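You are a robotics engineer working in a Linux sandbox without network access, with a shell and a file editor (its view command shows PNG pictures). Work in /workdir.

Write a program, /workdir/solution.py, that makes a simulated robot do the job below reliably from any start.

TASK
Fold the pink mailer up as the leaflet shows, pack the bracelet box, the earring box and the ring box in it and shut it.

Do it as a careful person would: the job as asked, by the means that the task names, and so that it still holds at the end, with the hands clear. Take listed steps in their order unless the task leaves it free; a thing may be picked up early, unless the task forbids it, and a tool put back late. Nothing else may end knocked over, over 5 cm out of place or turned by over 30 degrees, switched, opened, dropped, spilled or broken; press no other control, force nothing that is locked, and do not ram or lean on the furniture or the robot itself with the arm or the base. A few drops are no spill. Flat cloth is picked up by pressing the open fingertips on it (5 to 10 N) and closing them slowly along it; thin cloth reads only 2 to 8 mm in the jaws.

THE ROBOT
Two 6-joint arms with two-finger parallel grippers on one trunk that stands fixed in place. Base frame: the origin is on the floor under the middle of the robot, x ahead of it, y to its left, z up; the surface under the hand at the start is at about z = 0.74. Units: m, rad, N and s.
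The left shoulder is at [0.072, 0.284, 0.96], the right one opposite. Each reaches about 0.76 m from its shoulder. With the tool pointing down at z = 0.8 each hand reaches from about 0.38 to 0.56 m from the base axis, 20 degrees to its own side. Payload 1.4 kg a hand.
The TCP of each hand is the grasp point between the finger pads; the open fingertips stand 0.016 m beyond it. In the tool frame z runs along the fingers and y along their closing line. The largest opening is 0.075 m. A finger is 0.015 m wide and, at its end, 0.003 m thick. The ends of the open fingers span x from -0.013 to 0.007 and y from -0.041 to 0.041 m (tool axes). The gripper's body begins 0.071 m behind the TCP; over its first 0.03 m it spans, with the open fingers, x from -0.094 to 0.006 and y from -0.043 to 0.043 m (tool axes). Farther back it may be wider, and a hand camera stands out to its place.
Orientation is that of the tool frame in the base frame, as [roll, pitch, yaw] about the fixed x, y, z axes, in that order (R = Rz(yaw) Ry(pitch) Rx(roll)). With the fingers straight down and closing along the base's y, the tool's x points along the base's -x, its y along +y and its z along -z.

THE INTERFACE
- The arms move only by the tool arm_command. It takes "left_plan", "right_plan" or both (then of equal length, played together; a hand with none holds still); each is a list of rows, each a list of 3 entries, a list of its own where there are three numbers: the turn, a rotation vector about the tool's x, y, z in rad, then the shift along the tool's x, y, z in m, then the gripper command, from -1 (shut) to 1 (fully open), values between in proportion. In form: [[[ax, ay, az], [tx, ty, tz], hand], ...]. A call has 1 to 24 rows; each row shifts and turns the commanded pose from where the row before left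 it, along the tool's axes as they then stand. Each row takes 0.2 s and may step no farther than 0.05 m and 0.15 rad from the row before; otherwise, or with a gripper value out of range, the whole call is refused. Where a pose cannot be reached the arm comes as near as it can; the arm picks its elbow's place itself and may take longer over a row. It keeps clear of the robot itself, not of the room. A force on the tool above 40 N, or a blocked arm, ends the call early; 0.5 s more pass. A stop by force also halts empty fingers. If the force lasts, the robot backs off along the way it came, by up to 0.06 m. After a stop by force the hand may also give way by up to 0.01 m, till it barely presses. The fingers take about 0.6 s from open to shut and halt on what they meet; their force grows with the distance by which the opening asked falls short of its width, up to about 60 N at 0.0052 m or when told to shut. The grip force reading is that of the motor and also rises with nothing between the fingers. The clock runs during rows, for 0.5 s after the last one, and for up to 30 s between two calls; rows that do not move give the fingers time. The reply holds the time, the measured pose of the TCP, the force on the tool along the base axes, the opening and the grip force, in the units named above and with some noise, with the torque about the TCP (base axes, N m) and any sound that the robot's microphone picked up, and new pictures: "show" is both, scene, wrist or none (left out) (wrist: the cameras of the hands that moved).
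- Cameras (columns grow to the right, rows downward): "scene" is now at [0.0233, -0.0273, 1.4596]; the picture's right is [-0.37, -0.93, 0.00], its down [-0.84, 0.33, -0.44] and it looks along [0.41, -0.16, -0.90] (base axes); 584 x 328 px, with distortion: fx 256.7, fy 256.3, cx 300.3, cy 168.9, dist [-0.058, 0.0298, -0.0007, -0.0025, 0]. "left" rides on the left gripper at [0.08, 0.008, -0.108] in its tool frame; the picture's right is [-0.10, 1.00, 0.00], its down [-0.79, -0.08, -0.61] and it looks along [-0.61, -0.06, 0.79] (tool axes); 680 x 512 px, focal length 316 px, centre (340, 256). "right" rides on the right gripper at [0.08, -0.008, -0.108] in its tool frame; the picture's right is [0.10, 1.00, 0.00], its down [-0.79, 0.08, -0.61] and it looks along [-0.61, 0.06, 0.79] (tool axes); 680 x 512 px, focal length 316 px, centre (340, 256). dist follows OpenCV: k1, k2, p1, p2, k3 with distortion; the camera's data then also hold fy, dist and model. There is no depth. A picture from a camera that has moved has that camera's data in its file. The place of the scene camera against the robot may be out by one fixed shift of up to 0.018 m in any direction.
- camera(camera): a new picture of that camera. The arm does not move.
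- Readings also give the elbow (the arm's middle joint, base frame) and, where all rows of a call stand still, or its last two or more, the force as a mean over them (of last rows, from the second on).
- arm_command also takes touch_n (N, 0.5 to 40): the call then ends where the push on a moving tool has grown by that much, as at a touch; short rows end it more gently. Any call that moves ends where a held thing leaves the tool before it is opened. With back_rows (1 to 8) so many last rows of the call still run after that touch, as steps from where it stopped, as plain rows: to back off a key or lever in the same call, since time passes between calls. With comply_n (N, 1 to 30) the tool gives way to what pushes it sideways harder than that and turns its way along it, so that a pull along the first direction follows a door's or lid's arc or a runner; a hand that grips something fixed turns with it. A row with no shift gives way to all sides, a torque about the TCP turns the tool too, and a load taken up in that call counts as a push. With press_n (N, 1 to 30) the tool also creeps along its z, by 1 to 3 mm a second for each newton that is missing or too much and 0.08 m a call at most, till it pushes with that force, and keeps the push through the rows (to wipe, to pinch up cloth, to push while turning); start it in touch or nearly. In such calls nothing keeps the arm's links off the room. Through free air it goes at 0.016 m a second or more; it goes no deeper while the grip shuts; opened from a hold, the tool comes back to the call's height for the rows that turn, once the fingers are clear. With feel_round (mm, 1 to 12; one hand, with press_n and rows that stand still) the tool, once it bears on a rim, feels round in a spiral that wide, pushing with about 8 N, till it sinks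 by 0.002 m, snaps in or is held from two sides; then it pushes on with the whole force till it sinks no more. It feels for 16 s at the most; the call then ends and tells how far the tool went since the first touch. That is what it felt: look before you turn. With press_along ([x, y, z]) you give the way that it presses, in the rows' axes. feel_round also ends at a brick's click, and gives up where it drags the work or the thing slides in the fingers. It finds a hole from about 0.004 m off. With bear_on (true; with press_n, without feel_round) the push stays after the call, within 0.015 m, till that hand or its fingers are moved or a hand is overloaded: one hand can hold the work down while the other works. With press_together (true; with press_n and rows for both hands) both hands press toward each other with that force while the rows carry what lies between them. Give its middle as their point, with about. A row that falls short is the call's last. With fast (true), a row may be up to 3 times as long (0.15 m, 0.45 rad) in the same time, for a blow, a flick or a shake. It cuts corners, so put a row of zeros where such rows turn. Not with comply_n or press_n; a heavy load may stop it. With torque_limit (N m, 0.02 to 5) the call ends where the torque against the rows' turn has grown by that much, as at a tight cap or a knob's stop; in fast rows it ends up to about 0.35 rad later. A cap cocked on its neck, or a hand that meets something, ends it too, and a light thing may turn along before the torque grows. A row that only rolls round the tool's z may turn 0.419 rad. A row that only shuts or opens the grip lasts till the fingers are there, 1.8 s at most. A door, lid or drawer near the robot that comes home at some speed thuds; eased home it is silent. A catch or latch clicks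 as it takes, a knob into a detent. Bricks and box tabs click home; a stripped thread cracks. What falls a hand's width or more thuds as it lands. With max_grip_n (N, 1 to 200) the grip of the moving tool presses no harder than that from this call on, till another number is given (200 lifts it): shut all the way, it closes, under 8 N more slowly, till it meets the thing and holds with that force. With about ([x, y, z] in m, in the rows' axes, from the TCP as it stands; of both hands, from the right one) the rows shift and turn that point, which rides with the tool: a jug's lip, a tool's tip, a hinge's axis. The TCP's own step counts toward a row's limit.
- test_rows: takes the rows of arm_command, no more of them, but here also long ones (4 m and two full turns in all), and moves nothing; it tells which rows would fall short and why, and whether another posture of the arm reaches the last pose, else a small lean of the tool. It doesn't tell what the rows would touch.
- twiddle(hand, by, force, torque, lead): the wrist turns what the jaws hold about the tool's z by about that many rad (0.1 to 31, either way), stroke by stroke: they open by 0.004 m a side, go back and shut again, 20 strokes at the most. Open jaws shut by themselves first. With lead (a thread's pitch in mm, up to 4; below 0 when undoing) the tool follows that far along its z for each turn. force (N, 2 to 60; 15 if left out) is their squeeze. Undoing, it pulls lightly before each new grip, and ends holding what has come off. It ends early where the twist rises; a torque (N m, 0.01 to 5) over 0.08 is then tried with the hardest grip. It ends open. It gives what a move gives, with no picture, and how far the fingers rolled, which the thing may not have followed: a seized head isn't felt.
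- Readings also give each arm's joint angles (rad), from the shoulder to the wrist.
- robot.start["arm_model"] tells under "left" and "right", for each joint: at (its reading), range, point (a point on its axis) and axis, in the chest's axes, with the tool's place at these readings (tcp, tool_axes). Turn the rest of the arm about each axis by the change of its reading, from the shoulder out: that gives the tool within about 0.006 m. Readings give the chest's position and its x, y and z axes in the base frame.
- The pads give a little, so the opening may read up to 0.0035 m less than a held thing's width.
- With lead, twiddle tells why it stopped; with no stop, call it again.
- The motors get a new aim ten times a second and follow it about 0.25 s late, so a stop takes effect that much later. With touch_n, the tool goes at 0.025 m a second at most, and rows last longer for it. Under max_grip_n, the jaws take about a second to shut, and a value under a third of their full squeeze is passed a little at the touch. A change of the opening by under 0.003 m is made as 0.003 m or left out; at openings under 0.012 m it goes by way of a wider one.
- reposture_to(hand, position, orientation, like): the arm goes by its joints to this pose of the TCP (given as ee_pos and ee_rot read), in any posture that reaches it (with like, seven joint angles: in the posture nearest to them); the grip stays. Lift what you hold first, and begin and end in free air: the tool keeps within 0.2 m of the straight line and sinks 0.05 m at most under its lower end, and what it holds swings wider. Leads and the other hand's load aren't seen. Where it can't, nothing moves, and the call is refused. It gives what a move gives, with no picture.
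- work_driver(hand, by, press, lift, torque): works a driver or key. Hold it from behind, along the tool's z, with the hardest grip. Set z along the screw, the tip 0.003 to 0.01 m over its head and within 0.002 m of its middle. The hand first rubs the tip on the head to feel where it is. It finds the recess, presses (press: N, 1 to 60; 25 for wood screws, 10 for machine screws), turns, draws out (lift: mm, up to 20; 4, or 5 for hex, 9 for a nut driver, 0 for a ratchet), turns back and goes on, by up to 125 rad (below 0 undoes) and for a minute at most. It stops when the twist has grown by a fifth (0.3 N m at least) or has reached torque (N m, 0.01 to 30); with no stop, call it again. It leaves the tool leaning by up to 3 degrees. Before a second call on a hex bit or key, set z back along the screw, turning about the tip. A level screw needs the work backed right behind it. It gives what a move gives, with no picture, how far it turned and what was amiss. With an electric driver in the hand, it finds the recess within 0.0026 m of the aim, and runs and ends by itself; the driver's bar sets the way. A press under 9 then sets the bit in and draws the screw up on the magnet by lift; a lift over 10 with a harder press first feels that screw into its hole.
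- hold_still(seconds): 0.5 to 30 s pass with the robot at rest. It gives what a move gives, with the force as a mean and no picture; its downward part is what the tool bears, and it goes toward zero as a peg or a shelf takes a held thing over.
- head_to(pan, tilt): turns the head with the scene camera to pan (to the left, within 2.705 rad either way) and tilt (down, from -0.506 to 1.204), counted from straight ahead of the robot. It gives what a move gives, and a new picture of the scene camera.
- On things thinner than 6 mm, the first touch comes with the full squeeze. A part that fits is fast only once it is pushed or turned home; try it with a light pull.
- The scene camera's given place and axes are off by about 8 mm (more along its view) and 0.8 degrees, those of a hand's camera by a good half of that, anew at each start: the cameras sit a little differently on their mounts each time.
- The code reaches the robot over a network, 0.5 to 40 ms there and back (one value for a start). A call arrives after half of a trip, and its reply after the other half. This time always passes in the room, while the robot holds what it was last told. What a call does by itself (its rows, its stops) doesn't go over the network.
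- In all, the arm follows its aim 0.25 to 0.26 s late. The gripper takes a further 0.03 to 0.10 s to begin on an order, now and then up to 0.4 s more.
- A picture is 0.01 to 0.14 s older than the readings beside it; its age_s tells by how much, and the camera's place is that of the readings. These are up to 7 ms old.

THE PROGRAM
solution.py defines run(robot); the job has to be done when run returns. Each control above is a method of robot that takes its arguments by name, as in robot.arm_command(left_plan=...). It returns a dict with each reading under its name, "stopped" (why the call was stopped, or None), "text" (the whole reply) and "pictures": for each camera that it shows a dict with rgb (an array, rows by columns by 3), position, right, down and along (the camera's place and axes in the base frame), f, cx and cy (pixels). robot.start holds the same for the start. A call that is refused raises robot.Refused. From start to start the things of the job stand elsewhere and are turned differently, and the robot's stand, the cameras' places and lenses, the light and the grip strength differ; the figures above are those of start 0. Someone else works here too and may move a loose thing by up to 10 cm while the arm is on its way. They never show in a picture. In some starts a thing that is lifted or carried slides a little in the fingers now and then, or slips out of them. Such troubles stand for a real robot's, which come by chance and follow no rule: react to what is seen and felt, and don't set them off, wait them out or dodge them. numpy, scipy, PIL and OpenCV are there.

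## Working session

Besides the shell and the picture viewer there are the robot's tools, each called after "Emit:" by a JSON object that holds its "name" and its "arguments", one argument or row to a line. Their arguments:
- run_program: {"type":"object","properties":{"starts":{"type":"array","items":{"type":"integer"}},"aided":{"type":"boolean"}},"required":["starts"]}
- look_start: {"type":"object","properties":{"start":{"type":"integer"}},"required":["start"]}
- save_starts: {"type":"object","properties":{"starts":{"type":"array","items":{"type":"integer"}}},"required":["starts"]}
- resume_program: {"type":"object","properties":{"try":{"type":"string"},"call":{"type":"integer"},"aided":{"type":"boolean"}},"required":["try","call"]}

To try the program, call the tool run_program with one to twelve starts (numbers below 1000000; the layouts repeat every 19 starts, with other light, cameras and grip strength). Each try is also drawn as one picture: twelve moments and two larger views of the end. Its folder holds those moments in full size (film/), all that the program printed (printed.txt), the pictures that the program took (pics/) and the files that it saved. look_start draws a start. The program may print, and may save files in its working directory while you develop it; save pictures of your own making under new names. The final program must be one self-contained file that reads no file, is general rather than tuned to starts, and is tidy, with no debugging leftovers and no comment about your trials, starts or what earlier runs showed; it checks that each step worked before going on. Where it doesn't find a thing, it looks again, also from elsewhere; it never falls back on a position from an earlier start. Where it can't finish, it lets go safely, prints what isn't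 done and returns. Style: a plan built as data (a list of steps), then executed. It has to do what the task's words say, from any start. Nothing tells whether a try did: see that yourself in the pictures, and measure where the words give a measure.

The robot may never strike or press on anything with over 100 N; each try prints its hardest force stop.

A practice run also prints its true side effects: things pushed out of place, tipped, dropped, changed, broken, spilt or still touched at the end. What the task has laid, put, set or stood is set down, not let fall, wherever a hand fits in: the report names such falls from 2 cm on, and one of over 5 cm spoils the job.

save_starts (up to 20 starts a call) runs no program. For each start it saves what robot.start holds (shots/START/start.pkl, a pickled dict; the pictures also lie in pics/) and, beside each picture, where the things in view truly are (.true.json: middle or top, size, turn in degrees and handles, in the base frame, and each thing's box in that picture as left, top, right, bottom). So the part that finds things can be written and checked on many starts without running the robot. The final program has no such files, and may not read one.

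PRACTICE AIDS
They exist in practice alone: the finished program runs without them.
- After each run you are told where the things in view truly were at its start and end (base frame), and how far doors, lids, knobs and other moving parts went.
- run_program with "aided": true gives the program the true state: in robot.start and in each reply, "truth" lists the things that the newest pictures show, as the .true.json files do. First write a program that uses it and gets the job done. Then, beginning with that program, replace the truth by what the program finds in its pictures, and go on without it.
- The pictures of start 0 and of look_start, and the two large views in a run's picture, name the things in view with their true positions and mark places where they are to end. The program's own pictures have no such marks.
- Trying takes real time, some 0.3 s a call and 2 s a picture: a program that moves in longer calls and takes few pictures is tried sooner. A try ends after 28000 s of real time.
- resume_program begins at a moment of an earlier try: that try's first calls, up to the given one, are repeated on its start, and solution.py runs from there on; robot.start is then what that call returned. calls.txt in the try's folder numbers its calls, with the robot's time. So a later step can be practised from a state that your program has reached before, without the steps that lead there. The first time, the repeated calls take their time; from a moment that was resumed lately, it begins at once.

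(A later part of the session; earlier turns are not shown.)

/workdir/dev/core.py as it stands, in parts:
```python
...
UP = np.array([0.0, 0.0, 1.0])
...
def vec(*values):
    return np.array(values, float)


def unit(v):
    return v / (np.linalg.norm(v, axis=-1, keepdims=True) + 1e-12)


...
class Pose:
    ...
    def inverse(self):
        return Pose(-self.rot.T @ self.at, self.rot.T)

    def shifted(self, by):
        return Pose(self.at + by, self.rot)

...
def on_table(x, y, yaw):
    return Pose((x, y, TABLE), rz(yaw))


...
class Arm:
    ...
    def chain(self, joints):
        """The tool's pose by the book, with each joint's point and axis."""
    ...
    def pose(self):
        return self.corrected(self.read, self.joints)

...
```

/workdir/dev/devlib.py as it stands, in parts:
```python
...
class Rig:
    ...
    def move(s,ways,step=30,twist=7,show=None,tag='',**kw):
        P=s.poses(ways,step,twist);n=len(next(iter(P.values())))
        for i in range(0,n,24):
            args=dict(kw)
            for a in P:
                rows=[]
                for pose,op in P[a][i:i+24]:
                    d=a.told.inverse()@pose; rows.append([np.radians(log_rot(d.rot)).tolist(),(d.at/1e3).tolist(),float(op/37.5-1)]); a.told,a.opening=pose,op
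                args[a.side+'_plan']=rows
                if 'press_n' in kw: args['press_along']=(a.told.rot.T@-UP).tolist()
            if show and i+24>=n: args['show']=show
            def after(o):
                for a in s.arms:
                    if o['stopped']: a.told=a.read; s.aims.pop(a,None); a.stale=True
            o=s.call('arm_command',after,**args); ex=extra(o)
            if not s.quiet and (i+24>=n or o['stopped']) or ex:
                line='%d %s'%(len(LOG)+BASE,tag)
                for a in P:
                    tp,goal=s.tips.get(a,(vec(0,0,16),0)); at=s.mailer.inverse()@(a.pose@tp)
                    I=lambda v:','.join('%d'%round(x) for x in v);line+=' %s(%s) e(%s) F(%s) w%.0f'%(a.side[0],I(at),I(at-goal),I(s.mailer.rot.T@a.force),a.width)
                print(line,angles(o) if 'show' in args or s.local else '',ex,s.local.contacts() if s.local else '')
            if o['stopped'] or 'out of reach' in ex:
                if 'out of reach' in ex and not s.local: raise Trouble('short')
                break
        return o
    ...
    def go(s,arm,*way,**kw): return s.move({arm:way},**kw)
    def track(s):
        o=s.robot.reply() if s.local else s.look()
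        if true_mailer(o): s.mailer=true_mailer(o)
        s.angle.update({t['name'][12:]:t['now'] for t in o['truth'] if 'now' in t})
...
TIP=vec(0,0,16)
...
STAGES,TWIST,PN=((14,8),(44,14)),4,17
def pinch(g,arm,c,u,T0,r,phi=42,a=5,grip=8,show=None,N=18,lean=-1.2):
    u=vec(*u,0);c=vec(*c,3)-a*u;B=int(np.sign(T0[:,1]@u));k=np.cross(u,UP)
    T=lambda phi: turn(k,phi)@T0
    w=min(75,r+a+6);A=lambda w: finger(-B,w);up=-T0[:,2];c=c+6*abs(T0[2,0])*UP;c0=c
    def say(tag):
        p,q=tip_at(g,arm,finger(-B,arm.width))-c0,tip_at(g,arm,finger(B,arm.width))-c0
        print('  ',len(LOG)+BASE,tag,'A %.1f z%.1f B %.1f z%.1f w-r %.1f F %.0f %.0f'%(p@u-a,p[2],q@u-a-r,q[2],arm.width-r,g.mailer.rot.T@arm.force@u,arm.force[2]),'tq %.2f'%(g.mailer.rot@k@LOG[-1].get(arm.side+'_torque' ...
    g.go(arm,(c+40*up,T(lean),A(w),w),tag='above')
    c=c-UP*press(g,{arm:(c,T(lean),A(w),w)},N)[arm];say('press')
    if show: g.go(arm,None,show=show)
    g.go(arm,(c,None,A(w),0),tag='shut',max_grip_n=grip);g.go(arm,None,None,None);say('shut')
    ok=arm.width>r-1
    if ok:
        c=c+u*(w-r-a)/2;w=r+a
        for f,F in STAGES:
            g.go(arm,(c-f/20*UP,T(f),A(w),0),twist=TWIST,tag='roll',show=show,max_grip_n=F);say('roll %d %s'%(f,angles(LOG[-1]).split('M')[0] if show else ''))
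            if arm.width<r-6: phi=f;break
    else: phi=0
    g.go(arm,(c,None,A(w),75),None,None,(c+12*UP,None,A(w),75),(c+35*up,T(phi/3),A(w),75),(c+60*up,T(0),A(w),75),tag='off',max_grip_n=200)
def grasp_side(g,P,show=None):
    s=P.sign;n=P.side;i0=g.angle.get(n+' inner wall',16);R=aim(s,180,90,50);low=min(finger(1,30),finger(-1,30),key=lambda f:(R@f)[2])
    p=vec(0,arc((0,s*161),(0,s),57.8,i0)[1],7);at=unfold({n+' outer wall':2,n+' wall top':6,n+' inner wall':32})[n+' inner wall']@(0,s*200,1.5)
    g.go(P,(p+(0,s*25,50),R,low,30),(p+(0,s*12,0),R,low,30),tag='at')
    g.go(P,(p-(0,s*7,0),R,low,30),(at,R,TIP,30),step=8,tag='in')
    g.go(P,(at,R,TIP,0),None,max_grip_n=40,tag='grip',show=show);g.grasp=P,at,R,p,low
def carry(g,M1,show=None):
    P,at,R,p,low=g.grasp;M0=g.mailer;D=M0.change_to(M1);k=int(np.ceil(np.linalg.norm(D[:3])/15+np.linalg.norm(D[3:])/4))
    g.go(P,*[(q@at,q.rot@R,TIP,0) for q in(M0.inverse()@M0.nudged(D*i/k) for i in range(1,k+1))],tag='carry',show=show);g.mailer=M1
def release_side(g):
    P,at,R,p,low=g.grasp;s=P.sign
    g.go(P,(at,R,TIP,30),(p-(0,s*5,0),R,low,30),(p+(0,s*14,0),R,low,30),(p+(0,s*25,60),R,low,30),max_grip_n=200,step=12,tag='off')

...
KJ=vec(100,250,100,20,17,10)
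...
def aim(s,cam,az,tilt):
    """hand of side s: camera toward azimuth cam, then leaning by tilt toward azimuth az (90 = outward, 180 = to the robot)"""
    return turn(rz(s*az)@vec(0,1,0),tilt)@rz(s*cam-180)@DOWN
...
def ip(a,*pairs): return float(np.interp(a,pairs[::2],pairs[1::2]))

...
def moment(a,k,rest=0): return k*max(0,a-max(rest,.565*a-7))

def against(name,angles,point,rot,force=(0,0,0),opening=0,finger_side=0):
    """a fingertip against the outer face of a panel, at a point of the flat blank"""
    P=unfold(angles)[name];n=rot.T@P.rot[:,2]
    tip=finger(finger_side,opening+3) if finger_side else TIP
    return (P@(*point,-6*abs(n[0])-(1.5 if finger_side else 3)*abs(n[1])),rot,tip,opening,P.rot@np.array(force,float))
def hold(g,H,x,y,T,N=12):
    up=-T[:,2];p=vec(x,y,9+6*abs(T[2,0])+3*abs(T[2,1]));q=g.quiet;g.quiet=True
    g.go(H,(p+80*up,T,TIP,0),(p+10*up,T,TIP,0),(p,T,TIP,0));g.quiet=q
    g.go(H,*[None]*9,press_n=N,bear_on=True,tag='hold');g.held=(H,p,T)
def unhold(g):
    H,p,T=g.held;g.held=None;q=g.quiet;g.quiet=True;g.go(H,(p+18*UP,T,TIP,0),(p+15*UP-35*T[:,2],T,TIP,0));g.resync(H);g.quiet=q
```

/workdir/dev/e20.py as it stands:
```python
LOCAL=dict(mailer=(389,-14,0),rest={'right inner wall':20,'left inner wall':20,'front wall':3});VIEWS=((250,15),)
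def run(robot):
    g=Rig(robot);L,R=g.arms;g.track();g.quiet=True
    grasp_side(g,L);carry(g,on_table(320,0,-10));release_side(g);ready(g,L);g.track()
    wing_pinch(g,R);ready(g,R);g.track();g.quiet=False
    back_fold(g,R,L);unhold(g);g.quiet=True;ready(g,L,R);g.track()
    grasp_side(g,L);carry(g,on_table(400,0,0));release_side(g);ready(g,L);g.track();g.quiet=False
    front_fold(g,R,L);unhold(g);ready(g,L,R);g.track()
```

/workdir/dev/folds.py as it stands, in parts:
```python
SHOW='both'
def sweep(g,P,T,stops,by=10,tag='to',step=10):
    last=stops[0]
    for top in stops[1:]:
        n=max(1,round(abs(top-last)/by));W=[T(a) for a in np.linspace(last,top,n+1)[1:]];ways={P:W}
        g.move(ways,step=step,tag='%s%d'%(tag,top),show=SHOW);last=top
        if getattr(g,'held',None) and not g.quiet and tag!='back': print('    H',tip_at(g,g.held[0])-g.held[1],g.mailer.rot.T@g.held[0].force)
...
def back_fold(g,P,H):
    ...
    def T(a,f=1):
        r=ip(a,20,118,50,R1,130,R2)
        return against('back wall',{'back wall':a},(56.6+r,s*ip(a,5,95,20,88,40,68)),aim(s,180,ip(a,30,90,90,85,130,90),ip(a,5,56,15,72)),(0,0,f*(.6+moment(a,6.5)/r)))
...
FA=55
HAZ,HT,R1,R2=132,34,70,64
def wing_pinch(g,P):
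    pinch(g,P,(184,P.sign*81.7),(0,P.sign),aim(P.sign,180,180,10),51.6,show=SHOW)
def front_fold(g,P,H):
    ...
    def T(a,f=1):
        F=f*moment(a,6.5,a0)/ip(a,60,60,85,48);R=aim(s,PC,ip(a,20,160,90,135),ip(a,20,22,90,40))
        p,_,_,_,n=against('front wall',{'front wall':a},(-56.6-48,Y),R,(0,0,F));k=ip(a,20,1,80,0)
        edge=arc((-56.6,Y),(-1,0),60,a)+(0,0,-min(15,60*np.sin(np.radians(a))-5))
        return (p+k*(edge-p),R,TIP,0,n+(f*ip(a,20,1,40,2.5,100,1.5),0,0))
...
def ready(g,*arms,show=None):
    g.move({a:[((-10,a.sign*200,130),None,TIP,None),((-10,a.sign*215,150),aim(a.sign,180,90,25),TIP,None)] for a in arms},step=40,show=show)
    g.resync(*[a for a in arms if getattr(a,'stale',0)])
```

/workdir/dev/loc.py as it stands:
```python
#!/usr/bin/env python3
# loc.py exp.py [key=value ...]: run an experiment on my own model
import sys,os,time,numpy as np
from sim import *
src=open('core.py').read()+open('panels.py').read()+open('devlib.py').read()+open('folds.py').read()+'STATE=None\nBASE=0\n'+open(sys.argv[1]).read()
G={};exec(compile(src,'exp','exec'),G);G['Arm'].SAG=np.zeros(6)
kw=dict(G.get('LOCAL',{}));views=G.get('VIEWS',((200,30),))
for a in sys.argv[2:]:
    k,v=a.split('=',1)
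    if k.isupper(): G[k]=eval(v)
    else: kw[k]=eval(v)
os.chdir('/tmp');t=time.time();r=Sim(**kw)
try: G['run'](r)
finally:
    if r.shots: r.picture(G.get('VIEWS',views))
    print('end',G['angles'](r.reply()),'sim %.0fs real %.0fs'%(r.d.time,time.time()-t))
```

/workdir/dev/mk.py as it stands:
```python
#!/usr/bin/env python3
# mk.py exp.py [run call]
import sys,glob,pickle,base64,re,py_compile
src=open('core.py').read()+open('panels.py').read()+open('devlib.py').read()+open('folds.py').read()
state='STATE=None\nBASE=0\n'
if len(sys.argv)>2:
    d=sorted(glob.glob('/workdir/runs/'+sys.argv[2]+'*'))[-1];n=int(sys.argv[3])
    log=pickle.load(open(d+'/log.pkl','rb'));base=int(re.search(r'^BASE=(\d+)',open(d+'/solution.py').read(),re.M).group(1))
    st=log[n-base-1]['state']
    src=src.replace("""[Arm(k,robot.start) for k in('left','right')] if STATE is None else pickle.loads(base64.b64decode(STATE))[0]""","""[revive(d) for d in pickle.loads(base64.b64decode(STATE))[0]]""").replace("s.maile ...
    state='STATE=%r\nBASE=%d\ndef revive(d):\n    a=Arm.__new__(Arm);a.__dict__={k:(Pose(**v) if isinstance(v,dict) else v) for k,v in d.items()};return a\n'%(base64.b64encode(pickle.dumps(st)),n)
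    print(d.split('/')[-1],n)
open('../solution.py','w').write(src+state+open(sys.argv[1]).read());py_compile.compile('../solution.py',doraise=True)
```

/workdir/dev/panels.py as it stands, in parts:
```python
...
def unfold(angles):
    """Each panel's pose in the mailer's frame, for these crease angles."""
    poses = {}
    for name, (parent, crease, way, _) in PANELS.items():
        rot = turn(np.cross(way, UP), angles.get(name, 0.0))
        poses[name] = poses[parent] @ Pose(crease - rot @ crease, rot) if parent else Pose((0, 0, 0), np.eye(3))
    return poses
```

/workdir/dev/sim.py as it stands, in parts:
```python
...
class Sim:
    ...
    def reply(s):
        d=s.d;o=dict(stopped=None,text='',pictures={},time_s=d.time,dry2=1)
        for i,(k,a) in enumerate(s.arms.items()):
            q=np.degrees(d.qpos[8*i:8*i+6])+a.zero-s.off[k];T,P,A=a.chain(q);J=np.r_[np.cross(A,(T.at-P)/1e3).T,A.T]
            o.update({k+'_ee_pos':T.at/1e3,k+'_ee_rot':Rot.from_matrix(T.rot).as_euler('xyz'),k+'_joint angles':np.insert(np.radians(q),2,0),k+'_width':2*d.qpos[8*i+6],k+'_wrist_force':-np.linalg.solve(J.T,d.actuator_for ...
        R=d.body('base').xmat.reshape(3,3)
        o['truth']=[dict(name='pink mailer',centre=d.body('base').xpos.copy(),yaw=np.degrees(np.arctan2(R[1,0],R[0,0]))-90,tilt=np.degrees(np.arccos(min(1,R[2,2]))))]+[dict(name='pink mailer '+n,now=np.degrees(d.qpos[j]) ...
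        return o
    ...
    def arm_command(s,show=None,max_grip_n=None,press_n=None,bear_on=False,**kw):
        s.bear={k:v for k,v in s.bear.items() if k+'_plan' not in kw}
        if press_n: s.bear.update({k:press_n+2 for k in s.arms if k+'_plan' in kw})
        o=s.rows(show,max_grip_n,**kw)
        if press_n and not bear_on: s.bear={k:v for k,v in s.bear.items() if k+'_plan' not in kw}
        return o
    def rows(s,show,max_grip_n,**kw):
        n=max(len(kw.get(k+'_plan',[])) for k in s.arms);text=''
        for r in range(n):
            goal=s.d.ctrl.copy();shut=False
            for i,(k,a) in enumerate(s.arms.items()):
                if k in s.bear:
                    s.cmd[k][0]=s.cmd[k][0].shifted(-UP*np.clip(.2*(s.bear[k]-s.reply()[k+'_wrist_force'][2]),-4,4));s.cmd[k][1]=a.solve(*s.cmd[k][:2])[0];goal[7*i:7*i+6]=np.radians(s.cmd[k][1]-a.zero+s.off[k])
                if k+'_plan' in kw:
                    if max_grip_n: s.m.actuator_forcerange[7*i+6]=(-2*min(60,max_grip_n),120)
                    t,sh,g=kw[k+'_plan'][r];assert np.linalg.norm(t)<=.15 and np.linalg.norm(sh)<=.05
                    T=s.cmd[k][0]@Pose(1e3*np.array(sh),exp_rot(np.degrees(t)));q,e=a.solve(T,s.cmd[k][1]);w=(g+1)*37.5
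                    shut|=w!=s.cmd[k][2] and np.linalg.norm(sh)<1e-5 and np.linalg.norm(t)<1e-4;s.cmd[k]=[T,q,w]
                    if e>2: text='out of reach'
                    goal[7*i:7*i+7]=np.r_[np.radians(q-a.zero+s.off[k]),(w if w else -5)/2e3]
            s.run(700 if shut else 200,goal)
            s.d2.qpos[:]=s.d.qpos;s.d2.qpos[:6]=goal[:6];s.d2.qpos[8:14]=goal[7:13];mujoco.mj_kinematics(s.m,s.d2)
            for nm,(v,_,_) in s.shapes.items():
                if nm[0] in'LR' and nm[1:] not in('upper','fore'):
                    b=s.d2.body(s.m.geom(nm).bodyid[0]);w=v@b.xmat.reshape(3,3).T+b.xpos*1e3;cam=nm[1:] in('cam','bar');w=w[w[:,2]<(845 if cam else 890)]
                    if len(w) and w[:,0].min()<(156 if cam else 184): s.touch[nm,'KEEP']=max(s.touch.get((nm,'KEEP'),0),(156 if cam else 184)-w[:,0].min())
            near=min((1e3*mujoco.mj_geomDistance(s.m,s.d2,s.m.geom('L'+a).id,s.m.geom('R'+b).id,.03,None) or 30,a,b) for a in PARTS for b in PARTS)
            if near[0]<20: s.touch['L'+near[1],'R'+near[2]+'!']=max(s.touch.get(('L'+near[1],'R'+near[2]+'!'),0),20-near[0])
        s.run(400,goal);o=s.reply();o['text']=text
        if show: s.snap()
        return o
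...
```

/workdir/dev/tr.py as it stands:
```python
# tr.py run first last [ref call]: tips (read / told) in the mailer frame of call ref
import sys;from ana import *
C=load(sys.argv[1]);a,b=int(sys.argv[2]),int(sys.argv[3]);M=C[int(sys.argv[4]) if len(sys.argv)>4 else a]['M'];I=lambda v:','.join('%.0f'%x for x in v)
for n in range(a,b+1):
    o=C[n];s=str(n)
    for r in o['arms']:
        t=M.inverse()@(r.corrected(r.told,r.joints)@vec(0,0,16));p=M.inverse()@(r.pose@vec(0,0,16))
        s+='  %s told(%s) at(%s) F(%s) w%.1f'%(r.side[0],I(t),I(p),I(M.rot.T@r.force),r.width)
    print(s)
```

```bash
cd /workdir/dev; head -14 ../runs/038_start13/printed.txt | cut -c1-220; ls ../runs/038_start13/pics | head -30 | tr '\n' ' '; python3 tr.py 038 129 145 131; grep -n "" ../runs/038_start13/calls.txt | sed -n '128,147p' | tr '\n' ';'
```

```text
122 look Li=20 Ri=20 f=3 M389,-14,741 0 t0
129 look Li=20 Ri=20 f=3 M325,-14,741 -9 t0
136 press 4 r d15.3 F16 z-5.1
   136 press A -7.7 z-5.1 B 3.6 z-6.9 w-r 11.4 F 1 18 tq 0.00 grip 0
   139 shut A -5.8 z-5.1 B 1.1 z-7.0 w-r 6.9 F 2 17 tq 0.04 grip 6
   140 roll 14 Li=20  A -0.9 z-3.9 B -9.3 z6.3 w-r -7.2 F -3 16 tq -0.33 grip 0
143 look Li=20 Ri=20 M325,-15,742 -9 t0
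145 hold l(-93,39,7) e(-1,-1,-6) F(-1,3,14) w10  stopped in row 5 (left hand): the force on the tool passed its limit at 41 N (the readings are from after the stop); the commanded 
146  r(181,-146,6) e(1,-1,1) F(-5,-1,3) w0   
147 under r(176,-97,6) e(-2,3,1) F(0,-1,-1) w0 Li=20 M325,-16,742 -9 t1  
148 A20 r(158,-68,87) e(0,0,-1) F(-4,1,1) w0 Li=20 M325,-16,742 -9 t1  
    H [ 0.3 -2.5 -5.5] [1.3 2.7 8.5]
149 A55 r(49,-68,207) e(0,0,1) F(5,-1,-2) w0 Li=20 M325,-16,742 -9 t1  
    H [ 0.3 -2.5 -5.4] [1.1 2.5 8. ]
155_scene.json 155_scene.png 156_scene.json 156_scene.png 164_scene.json 164_scene.png 172_right.json 172_right.png 172_scene.json 172_scene.png 175_right.json 175_right.png 175_scene.json 175_scene.png 178_scene.json 178_scene.png 182_right.json 182_right.png 182_scene.json 182_scene.png 183_right.json 183_right.png 183_scene.json 183_scene.png 184_right.json 184_right.png 184_scene.json 184_scene.png 185_right.json 185_right.png 129  l told(-13,228,150) at(-12,227,149) F(4,2,-1) w30.0  r told(-2,-157,150) at(-1,-156,151) F(1,-0,-1) w30.0
130  l told(-13,228,150) at(-12,227,149) F(1,1,-1) w30.0  r told(177,-108,43) at(176,-107,44) F(-6,-4,0) w63.0
131  l told(-13,228,150) at(-12,227,149) F(2,0,-2) w30.0  r told(184,-108,9) at(183,-106,11) F(-2,-0,2) w63.0
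132  l told(-13,228,150) at(-12,227,149) F(1,0,-1) w30.0  r told(184,-108,-2) at(183,-106,1) F(1,1,2) w63.0
133  l told(-13,228,150) at(-12,227,149) F(2,-0,-2) w30.0  r told(184,-108,-5) at(183,-106,-0) F(-5,-3,8) w63.0
134  l told(-13,228,150) at(-12,227,149) F(2,1,-0) w30.0  r told(184,-108,-8) at(182,-105,-1) F(3,2,12) w63.0
135  l told(-13,228,150) at(-12,227,149) F(2,1,-1) w30.0  r told(184,-108,-10) at(182,-105,-2) F(-3,-2,14) w63.0
136  l told(-13,228,150) at(-12,227,149) F(1,0,-0) w30.0  r told(184,-108,-12) at(182,-105,-2) F(-1,-1,18) w63.0
137  l told(-13,228,150) at(-12,227,149) F(3,0,-1) w30.0  r told(184,-108,-12) at(182,-105,-2) F(-1,-0,18) w63.0
138  l told(-13,228,150) at(-12,227,149) F(2,0,-0) w30.0  r told(184,-108,-12) at(183,-105,-2) F(-4,-2,17) w58.5
139  l told(-13,228,150) at(-12,227,149) F(1,0,-0) w30.0  r told(184,-108,-12) at(183,-105,-2) F(-3,-2,17) w58.5
140  l told(-13,228,150) at(-12,227,149) F(2,0,-0) w30.0  r told(184,-107,-5) at(184,-102,5) F(4,3,16) w44.4
141  l told(-13,228,150) at(-12,227,149) F(2,-1,-0) w30.0  r told(174,-108,48) at(173,-108,46) F(4,3,-2) w75.0
142  l told(-13,228,150) at(-12,227,149) F(1,-0,-2) w30.0  r told(-10,-215,150) at(-10,-215,150) F(1,1,-1) w75.0
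143  l told(-13,228,150) at(-12,227,149) F(1,-0,-2) w30.0  r told(-10,-215,150) at(-10,-215,150) F(1,1,-1) w75.0
144  l told(-92,39,13) at(-92,40,14) F(-3,3,2) w0.0  r told(-10,-215,150) at(-10,-215,150) F(-0,0,-0) w75.0
145  l told(-93,38,7) at(-93,38,7) F(-1,3,14) w9.9  r told(-10,-215,150) at(-10,-215,150) F(-0,0,0) w75.0
128:128 226.3 s arm_command;129:129 226.3 s camera;130:130 228.5 s arm_command;131:131 229.8 s arm_command;132:132 231.4 s arm_command;133:133 232.5 s arm_command;134:134 233.7 s arm_command;135:135 234.8 s arm_command;136:136 235.9 s arm_command;137:137 236.6 s arm_command;138:138 242.2 s arm_command;139:139 243.3 s arm_command;140:140 245.2 s arm_command;141:141 248.2 s arm_command;142:142 250.7 s arm_command;143:143 250.8 s camera;144:144 254.8 s arm_command;145:145 256.1 s arm_command;146:146 258.9 s arm_command;147:147 261.0 s arm_command;
```

```bash
cd /workdir/runs; grep -n -A9 "^def hold\|^def sweep" 028_start13/solution.py | cut -c1-260 | head -40; cut -c1-190 028_start13/printed.txt | head -30; grep -h "press A\|shut A\|roll " 03[3-7]*/printed.txt | cut -c1-130 | head -40
```

```text
499:def hold(g,H,x,y,T,N=18):
500-    up=-T[:,2];p=vec(x,y,4);g.held=(H,p,T,N)
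501-    return [(p+90*up,T,TIP,0),(p+5*UP,T,TIP,0),(p+2*UP,T,TIP,0),(p,T,TIP,0,(0,0,-N))]
502-def unhold(g):
503-    H,p,T,N=g.held;return [(p+3*UP,T,TIP,0),(p-40*T[:,2],T,TIP,0)]
504-SHOW='both'
505:def sweep(g,P,T,stops,by=10,tag='to',step=10):
506-    last=stops[0]
507-    for top in stops[1:]:
508-        n=max(1,round(abs(top-last)/by));g.go(P,*[T(a) for a in np.linspace(last,top,n+1)[1:]],step=step,tag='%s%d'%(tag,top),show=SHOW);last=top
509-def back_fold(g,P,H):
510-    s=P.sign
511-    g.go(H,*hold(g,H,-12,s*-15,aim(-s,90,HAZ,HT)),step=20,tag='hold')
512-    S=aim(s,180,90,54)
513-    g.go(P,((180,s*160,70),S,TIP,0),((180,s*145,5),S,TIP,0))
514-    g.go(P,((178,s*100,5),S,TIP,0,(0,-s,0)),step=6,tag='under',show=SHOW)
28 look Rw=14 M336,7,742 -10 t0
30 hold l(-20,20,-2) e(-8,5,-6) F(-4,1,25) w0   
31  r(180,-146,5) e(0,-1,0) F(-5,0,3) w0   
32 under r(177,-101,4) e(-1,-1,-1) F(-6,-3,3) w0 Rw=37 M336,7,741 -10 t0  
33 to20 r(172,-90,30) e(2,-2,-6) F(8,-2,-8) w0 Rw=32 b=11 lid=5 M336,7,741 -9 t0  
34 to50 r(146,-76,44) e(38,-8,-6) F(-3,0,2) w0 Rw=32 b=26 f=2 lid=4 M341,6,744 -8 t2 stopped in row 6 (left hand): the force on the tool passed its limit at 40 N (the readings are from after
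35 to90 r(53,-68,69) e(-11,0,0) F(6,1,-4) w0 Rw=19 b=107 M341,10,741 -6 t0  
36 to134 r(16,-69,54) e(-2,-1,1) F(9,-5,5) w0 Rw=19 b=135 lid=-36 M337,9,741 -10 t0  
37 back60 r(96,-68,61) e(-3,0,4) F(-3,0,4) w0 Rw=19 b=69 lid=-13 M337,9,741 -10 t0  
38 out r(106,-168,59) e(-2,0,1) F(-4,2,3) w0   
39  l(1,10,66) e(28,-21,29) F(3,-5,-3) w0   
40  l(-140,346,197) e(9,-6,-23) F(-1,-2,-2) w75 r(-14,-400,220) e(3,-4,0) F(2,0,0) w75   
41 look Rw=19 M337,9,741 -10 t0
78 roll r(-55,-45,1) e(1,0,-1) F(-6,-2,2) w26 b=54 M389,-3,741 -8 t0  
   47 press A -5.4 z-2.0 B 5.4 z-3.7 w-r 10.9 F 5 24 tq -0.73 grip 0
   49 shut A -3.9 z-1.5 B 0.9 z-3.4 w-r 4.9 F 2 21 tq -0.29 grip 12
   50 roll A 6.6 z1.9 B -23.0 z29.3 w-r -19.1 F 4 1 tq 0.01 grip 0
   57 press A -7.1 z-2.8 B 4.1 z-4.8 w-r 11.2 F 1 21 tq -0.05 grip 0
   59 shut A -4.7 z-2.8 B 1.6 z-4.8 w-r 6.4 F 1 19 tq 0.06 grip 9
   60 roll A 6.3 z1.7 B -19.7 z30.9 w-r -14.6 F 1 3 tq 0.04 grip 0
   68 press A -6.6 z-3.9 B 4.5 z-5.8 w-r 11.2 F 1 22 tq 0.20 grip 0
   70 shut A -4.3 z-3.8 B 2.3 z-5.7 w-r 6.7 F 1 22 tq 0.02 grip 10
   71 roll A 7.3 z-0.2 B -14.8 z33.6 w-r -8.6 F 3 6 tq -0.09 grip 0
   81 press A -7.7 z-5.9 B 3.7 z-7.9 w-r 11.4 F 1 16 tq 0.03 grip 0
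   83 shut A -2.2 z-6.6 B -0.2 z-8.4 w-r 2.1 F 4 16 tq -0.25 grip 10
84 roll l(204,71,15) e(20,-8,30) F(-30,11,-3) w52  stopped in row 8 (left hand): the force on the tool passed its limit at 45 N (t
   84 roll A -8.1 z11.5 B -10.6 z28.3 w-r 0.3 F 11 -3 tq 0.04 grip 0
   48 press A -5.9 z-1.8 B 5.9 z-3.7 w-r 11.8 F 5 26 tq -0.58 grip 0
   51 shut A 6.8 z-0.1 B -2.1 z-0.9 w-r -8.9 F 1 10 tq -0.18 grip 8
   61 press A -6.5 z-3.5 B 4.7 z-5.5 w-r 11.2 F 3 22 tq -0.33 grip 0
   64 shut A -5.6 z-3.5 B 3.2 z-5.5 w-r 8.8 F 2 23 tq -0.20 grip 5
   65 roll 7 Ri=4 Rt=4  A -5.8 z-3.1 B -0.0 z3.4 w-r 6.1 F 4 21 tq -0.77 grip 6
   66 roll 14 Ri=7 Rt=7  A -5.9 z-3.0 B -1.6 z10.9 w-r 5.8 F 2 21 tq -0.76 grip 5
   67 roll 21 Ri=16 Rt=7  A -3.8 z-2.5 B -4.2 z18.7 w-r 3.4 F -1 21 tq -0.74 grip 9
   68 roll 28 Ri=23 Rt=8  A -2.1 z-1.9 B -6.3 z26.4 w-r 2.8 F -2 18 tq -0.70 grip 7
   69 roll 35 Ri=7  A 4.2 z-0.4 B -15.7 z26.1 w-r -11.6 F -4 12 tq -0.20 grip 0
   78 press A -6.2 z-4.8 B 4.3 z-6.9 w-r 10.6 F -0 23 tq 0.10 grip 0
   81 shut A -2.4 z-4.9 B 1.0 z-6.9 w-r 3.4 F 3 23 tq -0.30 grip 11
   82 roll 7 Li=7 Ri=7  A -2.8 z-4.3 B 0.3 z1.8 w-r 3.4 F 2 23 tq -0.66 grip 10
   83 roll 14 Li=13 Lt=4 Ri=7  A -2.8 z-3.6 B -1.3 z10.1 w-r 3.1 F 2 22 tq -0.62 grip 8
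   84 roll 21 Li=23 Ri=7  A 3.0 z-2.6 B -3.4 z17.5 w-r -2.6 F -1 19 tq -0.37 grip 17
   85 roll 28 Li=30 Ri=7  A 3.1 z-2.2 B -6.2 z24.2 w-r -2.6 F -0 18 tq -0.49 grip 16
   86 roll 35 Li=38 Ri=7  A 3.4 z-1.8 B -9.6 z30.4 w-r -2.6 F -3 17 tq -0.47 grip 15
   87 roll 42 Li=44 Ri=7  A 3.6 z-0.6 B -14.0 z36.8 w-r -2.9 F -1 15 tq -0.40 grip 14
   71 press A -4.7 z-1.7 B 6.1 z-3.5 w-r 10.9 F 6 21 tq -0.62 grip 0
   74 shut A -3.1 z-1.4 B 0.9 z-3.5 w-r 4.0 F 3 20 tq -0.17 grip 11
   75 roll 14 f=16  A -3.8 z-1.2 B -2.0 z13.1 w-r 3.4 F 5 16 tq -0.71 grip 6
   76 roll 24 f=3  A 4.5 z-0.9 B -10.0 z19.5 w-r -10.1 F -2 7 tq -0.15 grip 0
   84 press A -7.0 z-3.1 B 3.9 z-5.2 w-r 10.9 F 3 17 tq -0.48 grip 0
   87 shut A -4.9 z-3.3 B 1.4 z-5.4 w-r 6.4 F 2 17 tq -0.16 grip 9
   88 roll 14 Ri=8 Rt=8 f=3  A -5.3 z-2.6 B -1.1 z11.6 w-r 5.8 F 1 19 tq -0.69 grip 6
   89 roll 45 Ri=48 Rt=2 f=3  A 9.8 z5.4 B -15.3 z40.5 w-r -9.8 F -0 11 tq -0.34 grip 9
   97 press A -5.6 z-3.8 B 5.0 z-5.9 w-r 10.6 F 2 18 tq -0.13 grip 0
```

```bash
cd /workdir/dev; python3 - <<'E'
s=open('devlib.py').read()
s=s.replace("""        for f,F in STAGES:
""","""        g.go(arm,(c,T(4),A(w),0),twist=.45,tag='ease',max_grip_n=grip);say('ease')
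        for f,F in STAGES:
""")
s=s.replace("args['press_along']=(a.told.rot.T@-UP).tolist()","args['press_along']=(a.told.rot.T@kw.get('press_along',-UP)).tolist()")
i=s.index('def hold(g');j=s.index('def unhold')
s=s[:i]+'''def hold(g,H,x,y,T,N=12,brace=(0,0)):
    up=-T[:,2];p=vec(x,y,3+6*abs(T[2,0])+3*abs(T[2,1]));q=g.quiet;g.quiet=True
    g.go(H,(p+80*up,T,TIP,0),(p+10*up+6*UP,T,TIP,0),(p+4*UP,T,TIP,0),(p+UP,T,TIP,0,(0,0,-5)),None);g.quiet=q
    _,P,A=H.chain(H.joints);J=np.cross(A,(H.pose@TIP-P)/1e3);f=g.mailer.rot@vec(*brace,-1)
    d=unit(unit(J.T@(J@f/KJ))+FF*unit(f))
    g.go(H,*[None]*9,press_n=float(N*d@f),press_along=d,bear_on=True,tag='hold');g.held=(H,p,T)
FF=1
'''+s[j:]
open('devlib.py','w').write(s)
s=open('sim.py').read()
s=s.replace("""        if press_n: s.bear.update({k:press_n+2 for k in s.arms if k+'_plan' in kw})""","""        if press_n: s.bear.update({k:(press_n+2,s.cmd[k][0].rot@np.array(kw['press_along'])) for k in s.arms if k+'_plan' in kw})""")
s=s.replace("s.cmd[k][0].shifted(-UP*np.clip(.2*(s.bear[k]-s.reply()[k+'_wrist_force'][2]),-4,4))","s.cmd[k][0].shifted(s.bear[k][1]*np.clip(.2*(s.bear[k][0]+s.reply()[k+'_wrist_force']@s.bear[k][1]),-4,4))")
open('sim.py','w').write(s)
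E
./loc.py e20.py | ./flt 200 | grep -v "^ H" | tail -24 | cut -c1-170; ./mk.py e20.py 037 121
cat > e21.py <<'E'
def run(robot):
    g=Rig(robot);L,R=g.arms;g.track();g.quiet=True
    for i in range(3):
        wing_pinch(g,R);ready(g,R);g.track()
        if g.angle.get('right lid wing',0)>8 or PINCHED: break
    g.quiet=False
    back_fold(g,R,L);unhold(g);g.quiet=True;ready(g,L,R);g.track()
    grasp_side(g,L);carry(g,on_table(400,0,0));release_side(g);ready(g,L);g.track();g.quiet=False
    front_fold(g,R,L);unhold(g);ready(g,L,R);g.track()
E
python3 - <<'E'
s=open('/workdir/dev/devlib.py').read()
s=s.replace("    else: phi=0\n","    else: phi=0\n    global PINCHED;PINCHED=phi>20\n")
open('/workdir/dev/devlib.py','w').write(s)
E
./mk.py e21.py 038 129
```

```text
 IK miss right 44 [ 30.3 81.9 22. 85.2 121.4 38.5]
23 hold l(-94,43,6) e(-2,3,-1) F(-1,4,15) Li=20 Ri=20 Rw=12 M328,-1,740 -7 t0 Lm0~fw:7 Lm0~liw:10 Lm1~liw:11 Lp0~fw:11 Lp0~liw:11 Lp1~liw:11 Rm0~rlw:19 Rp0~lid:15 Rp0~rlw
24 r(180,-146,5) e(0,-1,0) F(-1,-1,0) Li=20 Ri=20 Rw=12 M328,-2,740 -7 t0 Lm0~fw:8 Lp0~fw:11
25 under r(181,-104,4) e(3,-4,-1) F(6,-3,-2) Li=20 Ri=20 Rw=29 M330,0,740 -6 t0 Lm0~fw:9 Lp0~fw:11 Rp0~rlw:2 Rp1~rlw:3
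26 A20 r(162,-72,85) e(3,-4,-2) F(4,-2,-2) Li=20 Ri=20 Rw=32 b=9 f=17 lid=4 M333,5,758 -2 t18 Lm0~fw:9 Lp0~fw:10 Rp0~rlw:3 Rp1~rlw:3 Rp2~rlw:2
27 A55 r(53,-70,205) e(4,-2,-1) F(5,-1,-1) Li=19 Ri=20 Rw=14 b=24 f=54 lid=9 M318,11,787 1 t55 Lm0~fw:10 Lp0~fw:9 Rp0~rlw:2 Rp2~rlw:2
28 A16 r(163,-71,69) e(-2,0,-1) F(-4,1,1) Li=20 Ri=20 Rw=15 b=6 f=18 lid=-2 M338,11,758 1 t19 Lm0~fw:9 Lp0~fw:5 Rp0~rlw:2 Rp1~rlw:1 Rp2~rlw:1
31 A4 r(174,-93,15) e(0,-1,-1) F(-1,0,-1) Li=20 Ri=20 Rw=15 b=6 f=24 M337,9,740 -1 t0 Lm0~fw:8 Lp0~fw:4 Rp0~rlw:1 Rp1~rlw:1
33 hold l(-14,17,6) e(-2,2,-1) F(-6,5,22) Li=20 Ri=20 Rw=16 b=6 f=24 M337,9,740 -1 t0 Rp1~rlw:1
34 to20 r(170,-91,37) e(0,-3,1) F(-6,0,1) Li=20 Ri=20 Rw=29 b=16 f=24 lid=3 M338,9,740 -0 t0 Rp0~rlw:0 Rp1~rlw:2
35 to50 r(112,-71,55) e(4,-3,5) F(8,-3,-2) Li=20 Ri=20 Rw=19 b=53 f=24 lid=9 M339,9,740 0 t0 Rp0~rlw:5 Rp1~rlw:1 Rp2~rlw:3
36 to90 r(65,-70,71) e(1,-2,3) F(8,-3,-1) Li=20 Ri=20 Rw=13 b=91 f=24 lid=5 M339,9,740 -0 t0 Rm0~lid:5 Rp0~lid:3 Rp0~rlw:4 Rp1~rlw:1 Rp2~rlw:1
37 to134 r(24,-71,55) e(6,-3,3) F(7,-5,9) Li=20 Ri=20 Rw=12 b=132 f=24 lid=-27 tuck=-11 M338,9,740 -0 t0 Lwrist2~tf:6 Rm0~lid:7 Rm0~rlw:2
38 back60 r(97,-68,58) e(-1,0,0) F(-3,1,2) Li=20 Ri=20 Rw=16 b=71 f=24 lid=-6 tuck=-3 M338,9,740 -0 t0 Lbody~lid:1 Lwrist2~tf:6 Rbody~rlw:1 Rm0~lid:6 Rm0~rlw:2 Rp0~lid:1 
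39 out r(109,-169,58) e(0,-1,1) F(-5,3,2) Li=20 Ri=20 Rw=12 b=66 f=24 lid=-10 tuck=-3 M338,9,740 -0 t0 Rbody~rlw:0
50 hold l(10,25,7) e(-2,3,-1) F(0,3,17) Li=20 Ri=20 Rw=12 b=66 f=24 lid=-10 tuck=-3 M395,-2,740 -1 t0 Lm0~liw:9 Lm1~liw:10 Lp0~liw:12 Lp1~liw:10 lbe~low:0
51 at r(-124,-32,11) e(-1,0,0) F(0,-1,1) Li=20 Ri=20 Rw=12 b=66 f=24 lid=-10 tuck=-3 M395,-2,740 -1 t0 
52 to45 r(-96,-31,32) e(1,1,2) F(-5,2,0) Li=20 Ri=20 Rw=12 b=66 f=49 lid=-10 tuck=-3 M395,-2,740 -1 t0 Rm0~fw:4 Rm1~fw:3
53 to90 r(-55,-41,49) e(7,-9,-1) F(-3,2,-4) Li=20 Ri=20 Rw=12 b=66 f=77 lid=-10 tuck=-3 M408,-9,740 6 t0 Rm0~fw:5 Rm1~fw:2
54 to142 r(-13,-36,40) e(9,-4,5) F(-8,-3,11) Li=20 Ri=20 Rw=12 b=66 f=129 lid=-10 tuck=-3 M409,-9,740 7 t0 Rm0~fw:9
55 back55 r(-90,-32,37) e(0,0,0) F(-1,-3,2) Li=20 Ri=20 Rw=12 b=66 f=66 lid=-10 tuck=-3 M409,-9,740 7 t0 Rm0~fw:9
56 out r(-104,-60,97) e(0,2,0) F(1,4,-1) Li=20 Ri=20 Rw=12 b=66 f=66 lid=-10 tuck=-3 M409,-9,740 7 t0 
59 l(-10,214,150) e(0,-1,0) F(-5,-1,0) r(-10,-215,150) e(0,0,0) F(-4,1,0) Li=20 Ri=20 Rw=12 b=66 f=66 lid=-10 tuck=-3 M408,-8,740 7 t0 
end Li=20 Ri=20 Rw=12 b=66 f=66 lid=-10 tuck=-3 M408,-8,740 7 t0 sim 110s real 23s
037_start13 121
038_start13 129
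```

Emit:
{"name": "resume_program", "arguments": {
  "try": "038_start13",
  "call": 129,
  "aided": true
}}

```text
start 13: the program ran to its end; ended at 338 s after 59 calls; force stops 0; side effects: none; picture: runs/039_start13/film.png
truly, at the start (base frame, m): pink mailer middle [0.421, 0.005, 0.741], turned -97.0 degrees; bracelet box middle [0.419, -0.299, 0.749], turned 132.0 degrees; pink mailer inside top [0.425, 0.005, 0.743], turned -97.0 degrees; earring box middle [0.318, -0.262, 0.749], turned -94.0 degrees; ring box middle [0.395, 0.36, 0.75], turned -80.0 degrees; pink mailer left front ear middle [0.35, 0.129, 0.741], turned to -0.0 degrees (shut 90.0, open 0.0); pink mailer right wall top middle [0.403, -0.152, 0.741], turned to 0.0 degrees (shut 90.0, open 0.0); pink mailer right inner wall middle [0.399, -0.185, 0.741], turned to 0.0 degrees (shut 90.0, open 0.0); pink mailer right outer wall middle [0.407, -0.118, 0.741], turned to -0.0 degrees (shut 90.0, open 0.0); pink mailer right front ear middle [0.323, -0.099, 0.741], turned to -0.0 degrees (shut 90.0, open 0.0); pink mailer front wall middle [0.335, 0.015, 0.741], turned to 0.0 degrees (shut 90.0, open 0.0); pink mailer left outer wall middle [0.436, 0.128, 0.741], turned to -0.0 degrees (shut 90.0, open 0.0); pink mailer left wall top middle [0.44, 0.162, 0.741], turned to 0.0 degrees (shut 90.0, open 0.0); pink mailer right back ear middle [0.493, -0.119, 0.741], turned to 0.0 degrees (shut 90.0, open 0.0); pink mailer left inner wall middle [0.444, 0.195, 0.741], turned to 0.0 degrees (shut 90.0, open 0.0); pink mailer left back ear middle [0.52, 0.109, 0.741], turned to 0.0 degrees (shut 90.0, open 0.0)
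truly, at the end (base frame, m): pink mailer middle [0.409, -0.016, 0.742], turned -84.0 degrees; bracelet box middle [0.419, -0.299, 0.749], turned 132.0 degrees; pink mailer inside top [0.413, -0.015, 0.743], turned -84.0 degrees; earring box middle [0.318, -0.271, 0.749], turned -106.0 degrees; ring box middle [0.395, 0.36, 0.75], turned -80.0 degrees; pink mailer left inner wall middle [0.389, 0.173, 0.752], turned to 19.7 degrees (shut 90.0, open 0.0); pink mailer right inner wall middle [0.429, -0.204, 0.752], turned to 19.7 degrees (shut 90.0, open 0.0); pink mailer right front ear middle [0.353, -0.137, 0.768], turned to -0.3 degrees (shut 90.0, open 0.0); pink mailer right wall top middle [0.425, -0.173, 0.742], turned to 0.5 degrees (shut 90.0, open 0.0); pink mailer left wall top middle [0.392, 0.141, 0.742], turned to 1.0 degrees (shut 90.0, open 0.0); pink mailer right outer wall middle [0.422, -0.139, 0.742], turned to 0.0 degrees (shut 90.0, open 0.0); pink mailer left front ear middle [0.329, 0.091, 0.768], turned to -0.3 degrees (shut 90.0, open 0.0); pink mailer left outer wall middle [0.395, 0.108, 0.742], turned to 0.0 degrees (shut 90.0, open 0.0); pink mailer left back ear middle [0.482, 0.108, 0.742], turned to 0.3 degrees (shut 90.0, open 0.0); pink mailer right back ear middle [0.506, -0.121, 0.742], turned to 0.7 degrees (shut 90.0, open 0.0); pink mailer front wall middle [0.341, -0.023, 0.769], turned to 67.3 degrees (shut 90.0, open 0.0)
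truly, parts that move: pink mailer left front ear turns from 90 (shut) to 0 (open) degrees: -0 at the start, -0.3 to 0.3 on the way, -0.3 at the end; pink mailer right wall top turns from 90 (shut) to 0 (open) degrees: 0 at the start, 0 to 0.8 on the way, 0.5 at the end; pink mailer right inner wall turns from 90 (shut) to 0 (open) degrees: 0 at the start, 0 to 20.2 on the way, 19.7 at the end; pink mailer right outer wall turns from 90 (shut) to 0 (open) degrees: -0 at the start, -0 to 0.4 on the way, 0 at the end; pink mailer right front ear turns from 90 (shut) to 0 (open) degrees: -0 at the start, -0.3 to 0.4 on the way, -0.3 at the end; pink mailer front wall turns from 90 (shut) to 0 (open) degrees: 0 at the start, 0 to 134.3 on the way, 67.3 at the end; pink mailer left outer wall turns from 90 (shut) to 0 (open) degrees: -0 at the start, -0 to 2.2 on the way, 0 at the end; pink mailer left wall top turns from 90 (shut) to 0 (open) degrees: 0 at the start, 0 to 5.9 on the way, 1 at the end
[ 32.3  84.7  24.7  81.4 129.2  43.5]
   143 roll 44 Li=20 Rw=43  A 1.2 z-3.5 B -14.7 z26.8 w-r -4.8 F 7 22 tq -1.81 grip 14
   IK miss right 54 [ 32.3  84.8  24.   81.7 129.2  43.6]
   IK miss right 60 [ 32.3  83.4  24.   82.  129.2  43.5]
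   IK miss right 51 [ 31.   81.9  24.   84.9 125.4  40.5]
146 look Li=20 Ri=20 Rw=17 M332,-11,742 -10 t0
148 hold l(-95,43,6) e(-3,3,-1) F(-1,4,14) w0   
149  r(180,-145,7) e(0,0,2) F(0,-2,2) w0   
150 under r(178,-99,5) e(0,1,0) F(3,0,-2) w0 Li=20 Rw=29 M334,-9,743 -8 t1  
151 A20 r(160,-69,83) e(2,-1,-5) F(5,-2,-4) w0 Li=20 Rw=33 b=6 f=19 M336,-4,760 -5 t19  
    H [-0.6  2.7 -0.7] [-0.8  5.3 16. ]
152 A55 r(51,-68,203) e(2,0,-3) F(7,-2,-1) w0 Li=20 Rw=20 b=7 f=63 lid=2 M309,-1,792 -5 t63  
    H [-0.5  2.7 -0.6] [-1.2  5.5 16.4]
153 A16 r(165,-71,71) e(0,0,0) F(-6,1,3) w0 Li=20 Rw=20 f=22 M336,-3,763 -5 t22  
    H [-0.5  2.6 -0.6] [ 0.2  4.7 15. ]
156 A4 r(175,-90,18) e(0,1,2) F(2,-1,0) w0 Li=20 Rw=20 f=22 M337,-3,746 -5 t3  
157 look Li=20 Rw=20 f=22 M337,-2,746 -5 t3
159 hold l(-15,19,4) e(-3,4,-3) F(-8,6,25) w0   
160 to20 r(172,-89,34) e(3,-1,-2) F(-5,-2,2) w0 Rw=42 b=8 f=22 lid=3 M344,0,741 -1 t0  
    H [ 1.2  4.9 -2.1] [-4.8  4.4 21.9]
161 to50 r(101,-65,53) e(-7,3,3) F(4,0,-3) w0 Ri=20 Rw=31 f=22 M345,0,741 -1 t0  
    H [ 1.7  4.9 -2.1] [-5.7  3.8 20.5]
162 to90 r(50,-65,68) e(-15,3,0) F(1,0,-4) w0 Ri=20 f=22 M345,0,741 -1 t0  
    H [ 1.7  4.8 -2.1] [-4.9  2.9 20.4]
163 to134 r(0,-69,46) e(-18,-1,-7) F(1,0,0) w0 Ri=20 f=22 M345,0,741 -1 t0  
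    H [ 1.6  4.6 -2.2] [-5.9  4.2 20.6]
164 back60 r(96,-67,59) e(-2,1,1) F(-4,-1,4) w0 Ri=20 Rw=31 f=22 M345,0,741 -1 t0  
165 out r(108,-167,59) e(0,1,1) F(-3,2,1) w0   
169 look Li=20 Ri=20 M345,0,742 -1 t0
176 look Li=20 Ri=20 f=22 M398,-10,741 0 t0
178 hold l(6,26,2) e(-6,4,-5) F(1,4,20) w0   
179 at r(-124,-30,9) e(0,2,0) F(-1,1,4) w0 Li=20 f=22 M398,-10,741 0 t0  
180 to45 r(-93,-31,33) e(4,1,3) F(-5,3,0) w0 Li=20 f=48 M399,-10,741 0 t0  
    H [-5.7  4.  -4.4] [-2.6  6.1 18.6]
181 to90 r(-48,-37,55) e(13,-5,6) F(-2,2,-3) w0 Li=20 f=84 M409,-16,741 6 t0  
    H [ 0.2 -0.7 -4. ] [ 2.3  1.2 18.2]
182 to142 r(-9,-37,40) e(12,-5,5) F(-4,0,6) w0 Li=20 f=134 M409,-16,741 6 t0  
    H [ 0.2 -0.7 -4.1] [ 0.9  2.  18.1]
183 back55 r(-90,-31,37) e(0,1,0) F(-3,-5,3) w0 Li=20 f=67 M409,-16,741 6 t0  
184 out r(-104,-60,97) e(1,2,0) F(0,3,-2) w0   
187  l(-10,215,151) e(0,0,1) F(-6,0,-1) w0 r(-10,-215,150) e(0,0,0) F(-3,0,0) w0   
188 look Li=20 Ri=20 f=67 M409,-16,742 6 t0
```

```bash
cd /workdir/dev; python3 - <<'E'
s=open('folds.py').read()
i=s.index('def back_fold');j=s.index('FA=55')
s=s[:i]+'''def back_fold(g,P,H):
    s=P.sign
    hold(g,H,-92,s*-40,aim(-s,90,90,35),15)
    S=aim(s,180,90,54)
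    g.go(P,((182,s*160,70),S,TIP,0),((182,s*145,5),S,TIP,0),((182,s*112,5),S,TIP,0),tag='under',show=SHOW,step=20)
    def A(a,y=DEEP,t=TA):
        U={'front wall':a,'back wall':a/8,'lid':a/30};W=unfold(U)['front wall'].inverse();R=aim(s,180,90,t)
        p=against('lid',U,(180,s*y),W.rot.T@R)
        return (W@p[0],R,TIP,0,vec(0,0,0))
    g.go(P,A(5,110,68),A(8,100,TA),A(9),step=8,tag='in',show=SHOW)
    sweep(g,P,A,(9,20,FA),4,'A',15);sweep(g,P,A,(FA,12),6,'A',25)
    unhold(g)
    hold(g,H,-12,s*-15,aim(-s,90,HAZ,HT),17)
    def T(a,f=1):
        r=ip(a,20,120,50,R1,130,R2)
        return against('back wall',{'back wall':a},(56.6+r,s*DEEP),aim(s,180,ip(a,30,90,90,85,130,90),ip(a,30,TA,60,72)),(0,0,f*(.6+moment(a,6.5)/r)))
    sweep(g,P,T,(22,50,90,134),7,'to');sweep(g,P,lambda a:T(a,0),(134,60),15,'back',20)
    g.go(P,(T(60)[0]+(10,s*100,0),None,TIP,0),tag='out')
DEEP,TA=62,80
'''+s[j:].replace('FA=55','FA=58')
open('folds.py','w').write(s)
E
cat > l7.py <<'E'
LOCAL=dict(mailer=(330,0,-10),rest={'right lid wing':17,'right inner wall':18,'left inner wall':18});VIEWS=((250,15),)
def run(robot):
    g=Rig(robot);L,R=g.arms;g.track()
    g.quiet=True;ready(g,L,R);g.quiet=False;back_fold(g,R,L);unhold(g)
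E
./loc.py l7.py | ./flt 200 | grep -v "^ H" | sed 's/Li=18 Ri=18//'
```

```text
3 hold l(-93,43,6) e(-1,3,-1) F(-1,5,19)  Rw=17 M330,-0,740 -10 t0 Lm0~fw:11 Lp0~fw:14
4 under r(184,-115,4) e(2,-3,-1) F(3,-2,0)  Rw=26 M331,-1,740 -10 t0 Lm0~fw:10 Lp0~fw:14 Rp1~rlw:3
5 in r(180,-64,37) e(2,-2,1) F(1,-2,2)  Rw=29 b=7 f=7 lid=4 M332,0,747 -9 t7 Lm0~fw:11 Lp0~fw:13 Rp0~rlw:3 Rp1~rlw:1 Rp2~rlw:2
6 A20 r(167,-64,80) e(1,-2,-2) F(3,0,-3)  Rw=27 b=9 f=17 lid=4 M331,1,757 -9 t17 Lm0~fw:10 Lp0~fw:11 Rp1~rlw:0 Rp2~rlw:1
7 A58 r(64,-63,206) e(3,-1,-1) F(5,0,-3)  Rw=17 b=22 f=49 lid=10 M317,5,784 -7 t50 Lm0~fw:10 Lp0~fw:10 Rp1~lid:0 Rp1~rlw:2 Rp2~rlw:1
8 A12 r(174,-61,48) e(-1,1,-1) F(-2,0,1)  Rw=20 b=5 f=14 M335,3,754 -7 t14 Lm0~fw:10 Lp0~fw:8 Rp0~rlw:1 Rp1~lid:1 Rp1~rlw:2 Rp2~rlw:1
12 hold l(-10,18,7) e(2,3,-1) F(-5,5,21)  Rw=26 b=23 f=21 lid=10 M338,3,740 -6 t0 Lm0~fw:9 Lp0~fw:6 Rp0~rlw:2 Rp2~rlw:1
13 to50 r(114,-65,55) e(6,-3,5) F(7,-1,-2)  Rw=18 b=58 f=21 lid=4 M339,3,740 -6 t0 Rp0~rlw:5 Rp2~rlw:1
14 to90 r(66,-66,67) e(2,-4,-1) F(8,-4,-2)  Rw=17 b=99 f=21 lid=4 M338,2,740 -6 t0 Rm0~lid:6 Rp0~lid:4 Rp0~rlw:5 Rp2~rlw:0
15 to134 r(31,-67,51) e(13,-5,-2) F(10,-8,8)  Rw=16 b=135 f=21 lid=-32 tuck=-13 M337,2,740 -7 t0 Lwrist2~tf:5 Rm0~lid:7 Rm0~rlw:3 base~lbe:3 base~rbe:3 lbe~low:1 rbe~row:1
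16 back60 r(98,-62,58) e(0,0,1) F(-3,0,3)  Rw=22 b=74 f=21 lid=-8 tuck=-11 M337,2,740 -7 t0 Lwrist2~tf:9 Rbody~rlw:0 Rm0~lid:7 Rm0~rlw:3 Rm1~lid:2 Rp1~lid:2 Rp1~rlw:1 base~lbe:3 base~rbe:3 
17 out r(109,-163,58) e(0,-1,0) F(-4,2,2)  Rw=17 b=67 f=21 lid=-13 tuck=-11 M337,2,740 -7 t0 Rbody~rlw:1 Rp0~bw:4
end  Rw=17 b=67 f=21 lid=-13 tuck=-11 M336,2,740 -7 t0 sim 41s real 10s
```

```bash
cd /workdir/dev; cat > e22.py <<'E'
LOCAL=dict(mailer=(330,0,-10),rest={'right lid wing':17,'right inner wall':18,'left inner wall':18});VIEWS=((250,15),)
def run(robot):
    g=Rig(robot);L,R=g.arms;g.track()
    back_fold(g,R,L);unhold(g);g.quiet=True;ready(g,L,R);g.track()
    grasp_side(g,L);carry(g,on_table(400,0,0));release_side(g);ready(g,L);g.track()
    front_fold(g,R,L);unhold(g);ready(g,L,R);g.angle.update({'front wall':67,'back wall':68});g.track()
E
./mk.py e22.py 039 146
```

```text
039_start13 146
```

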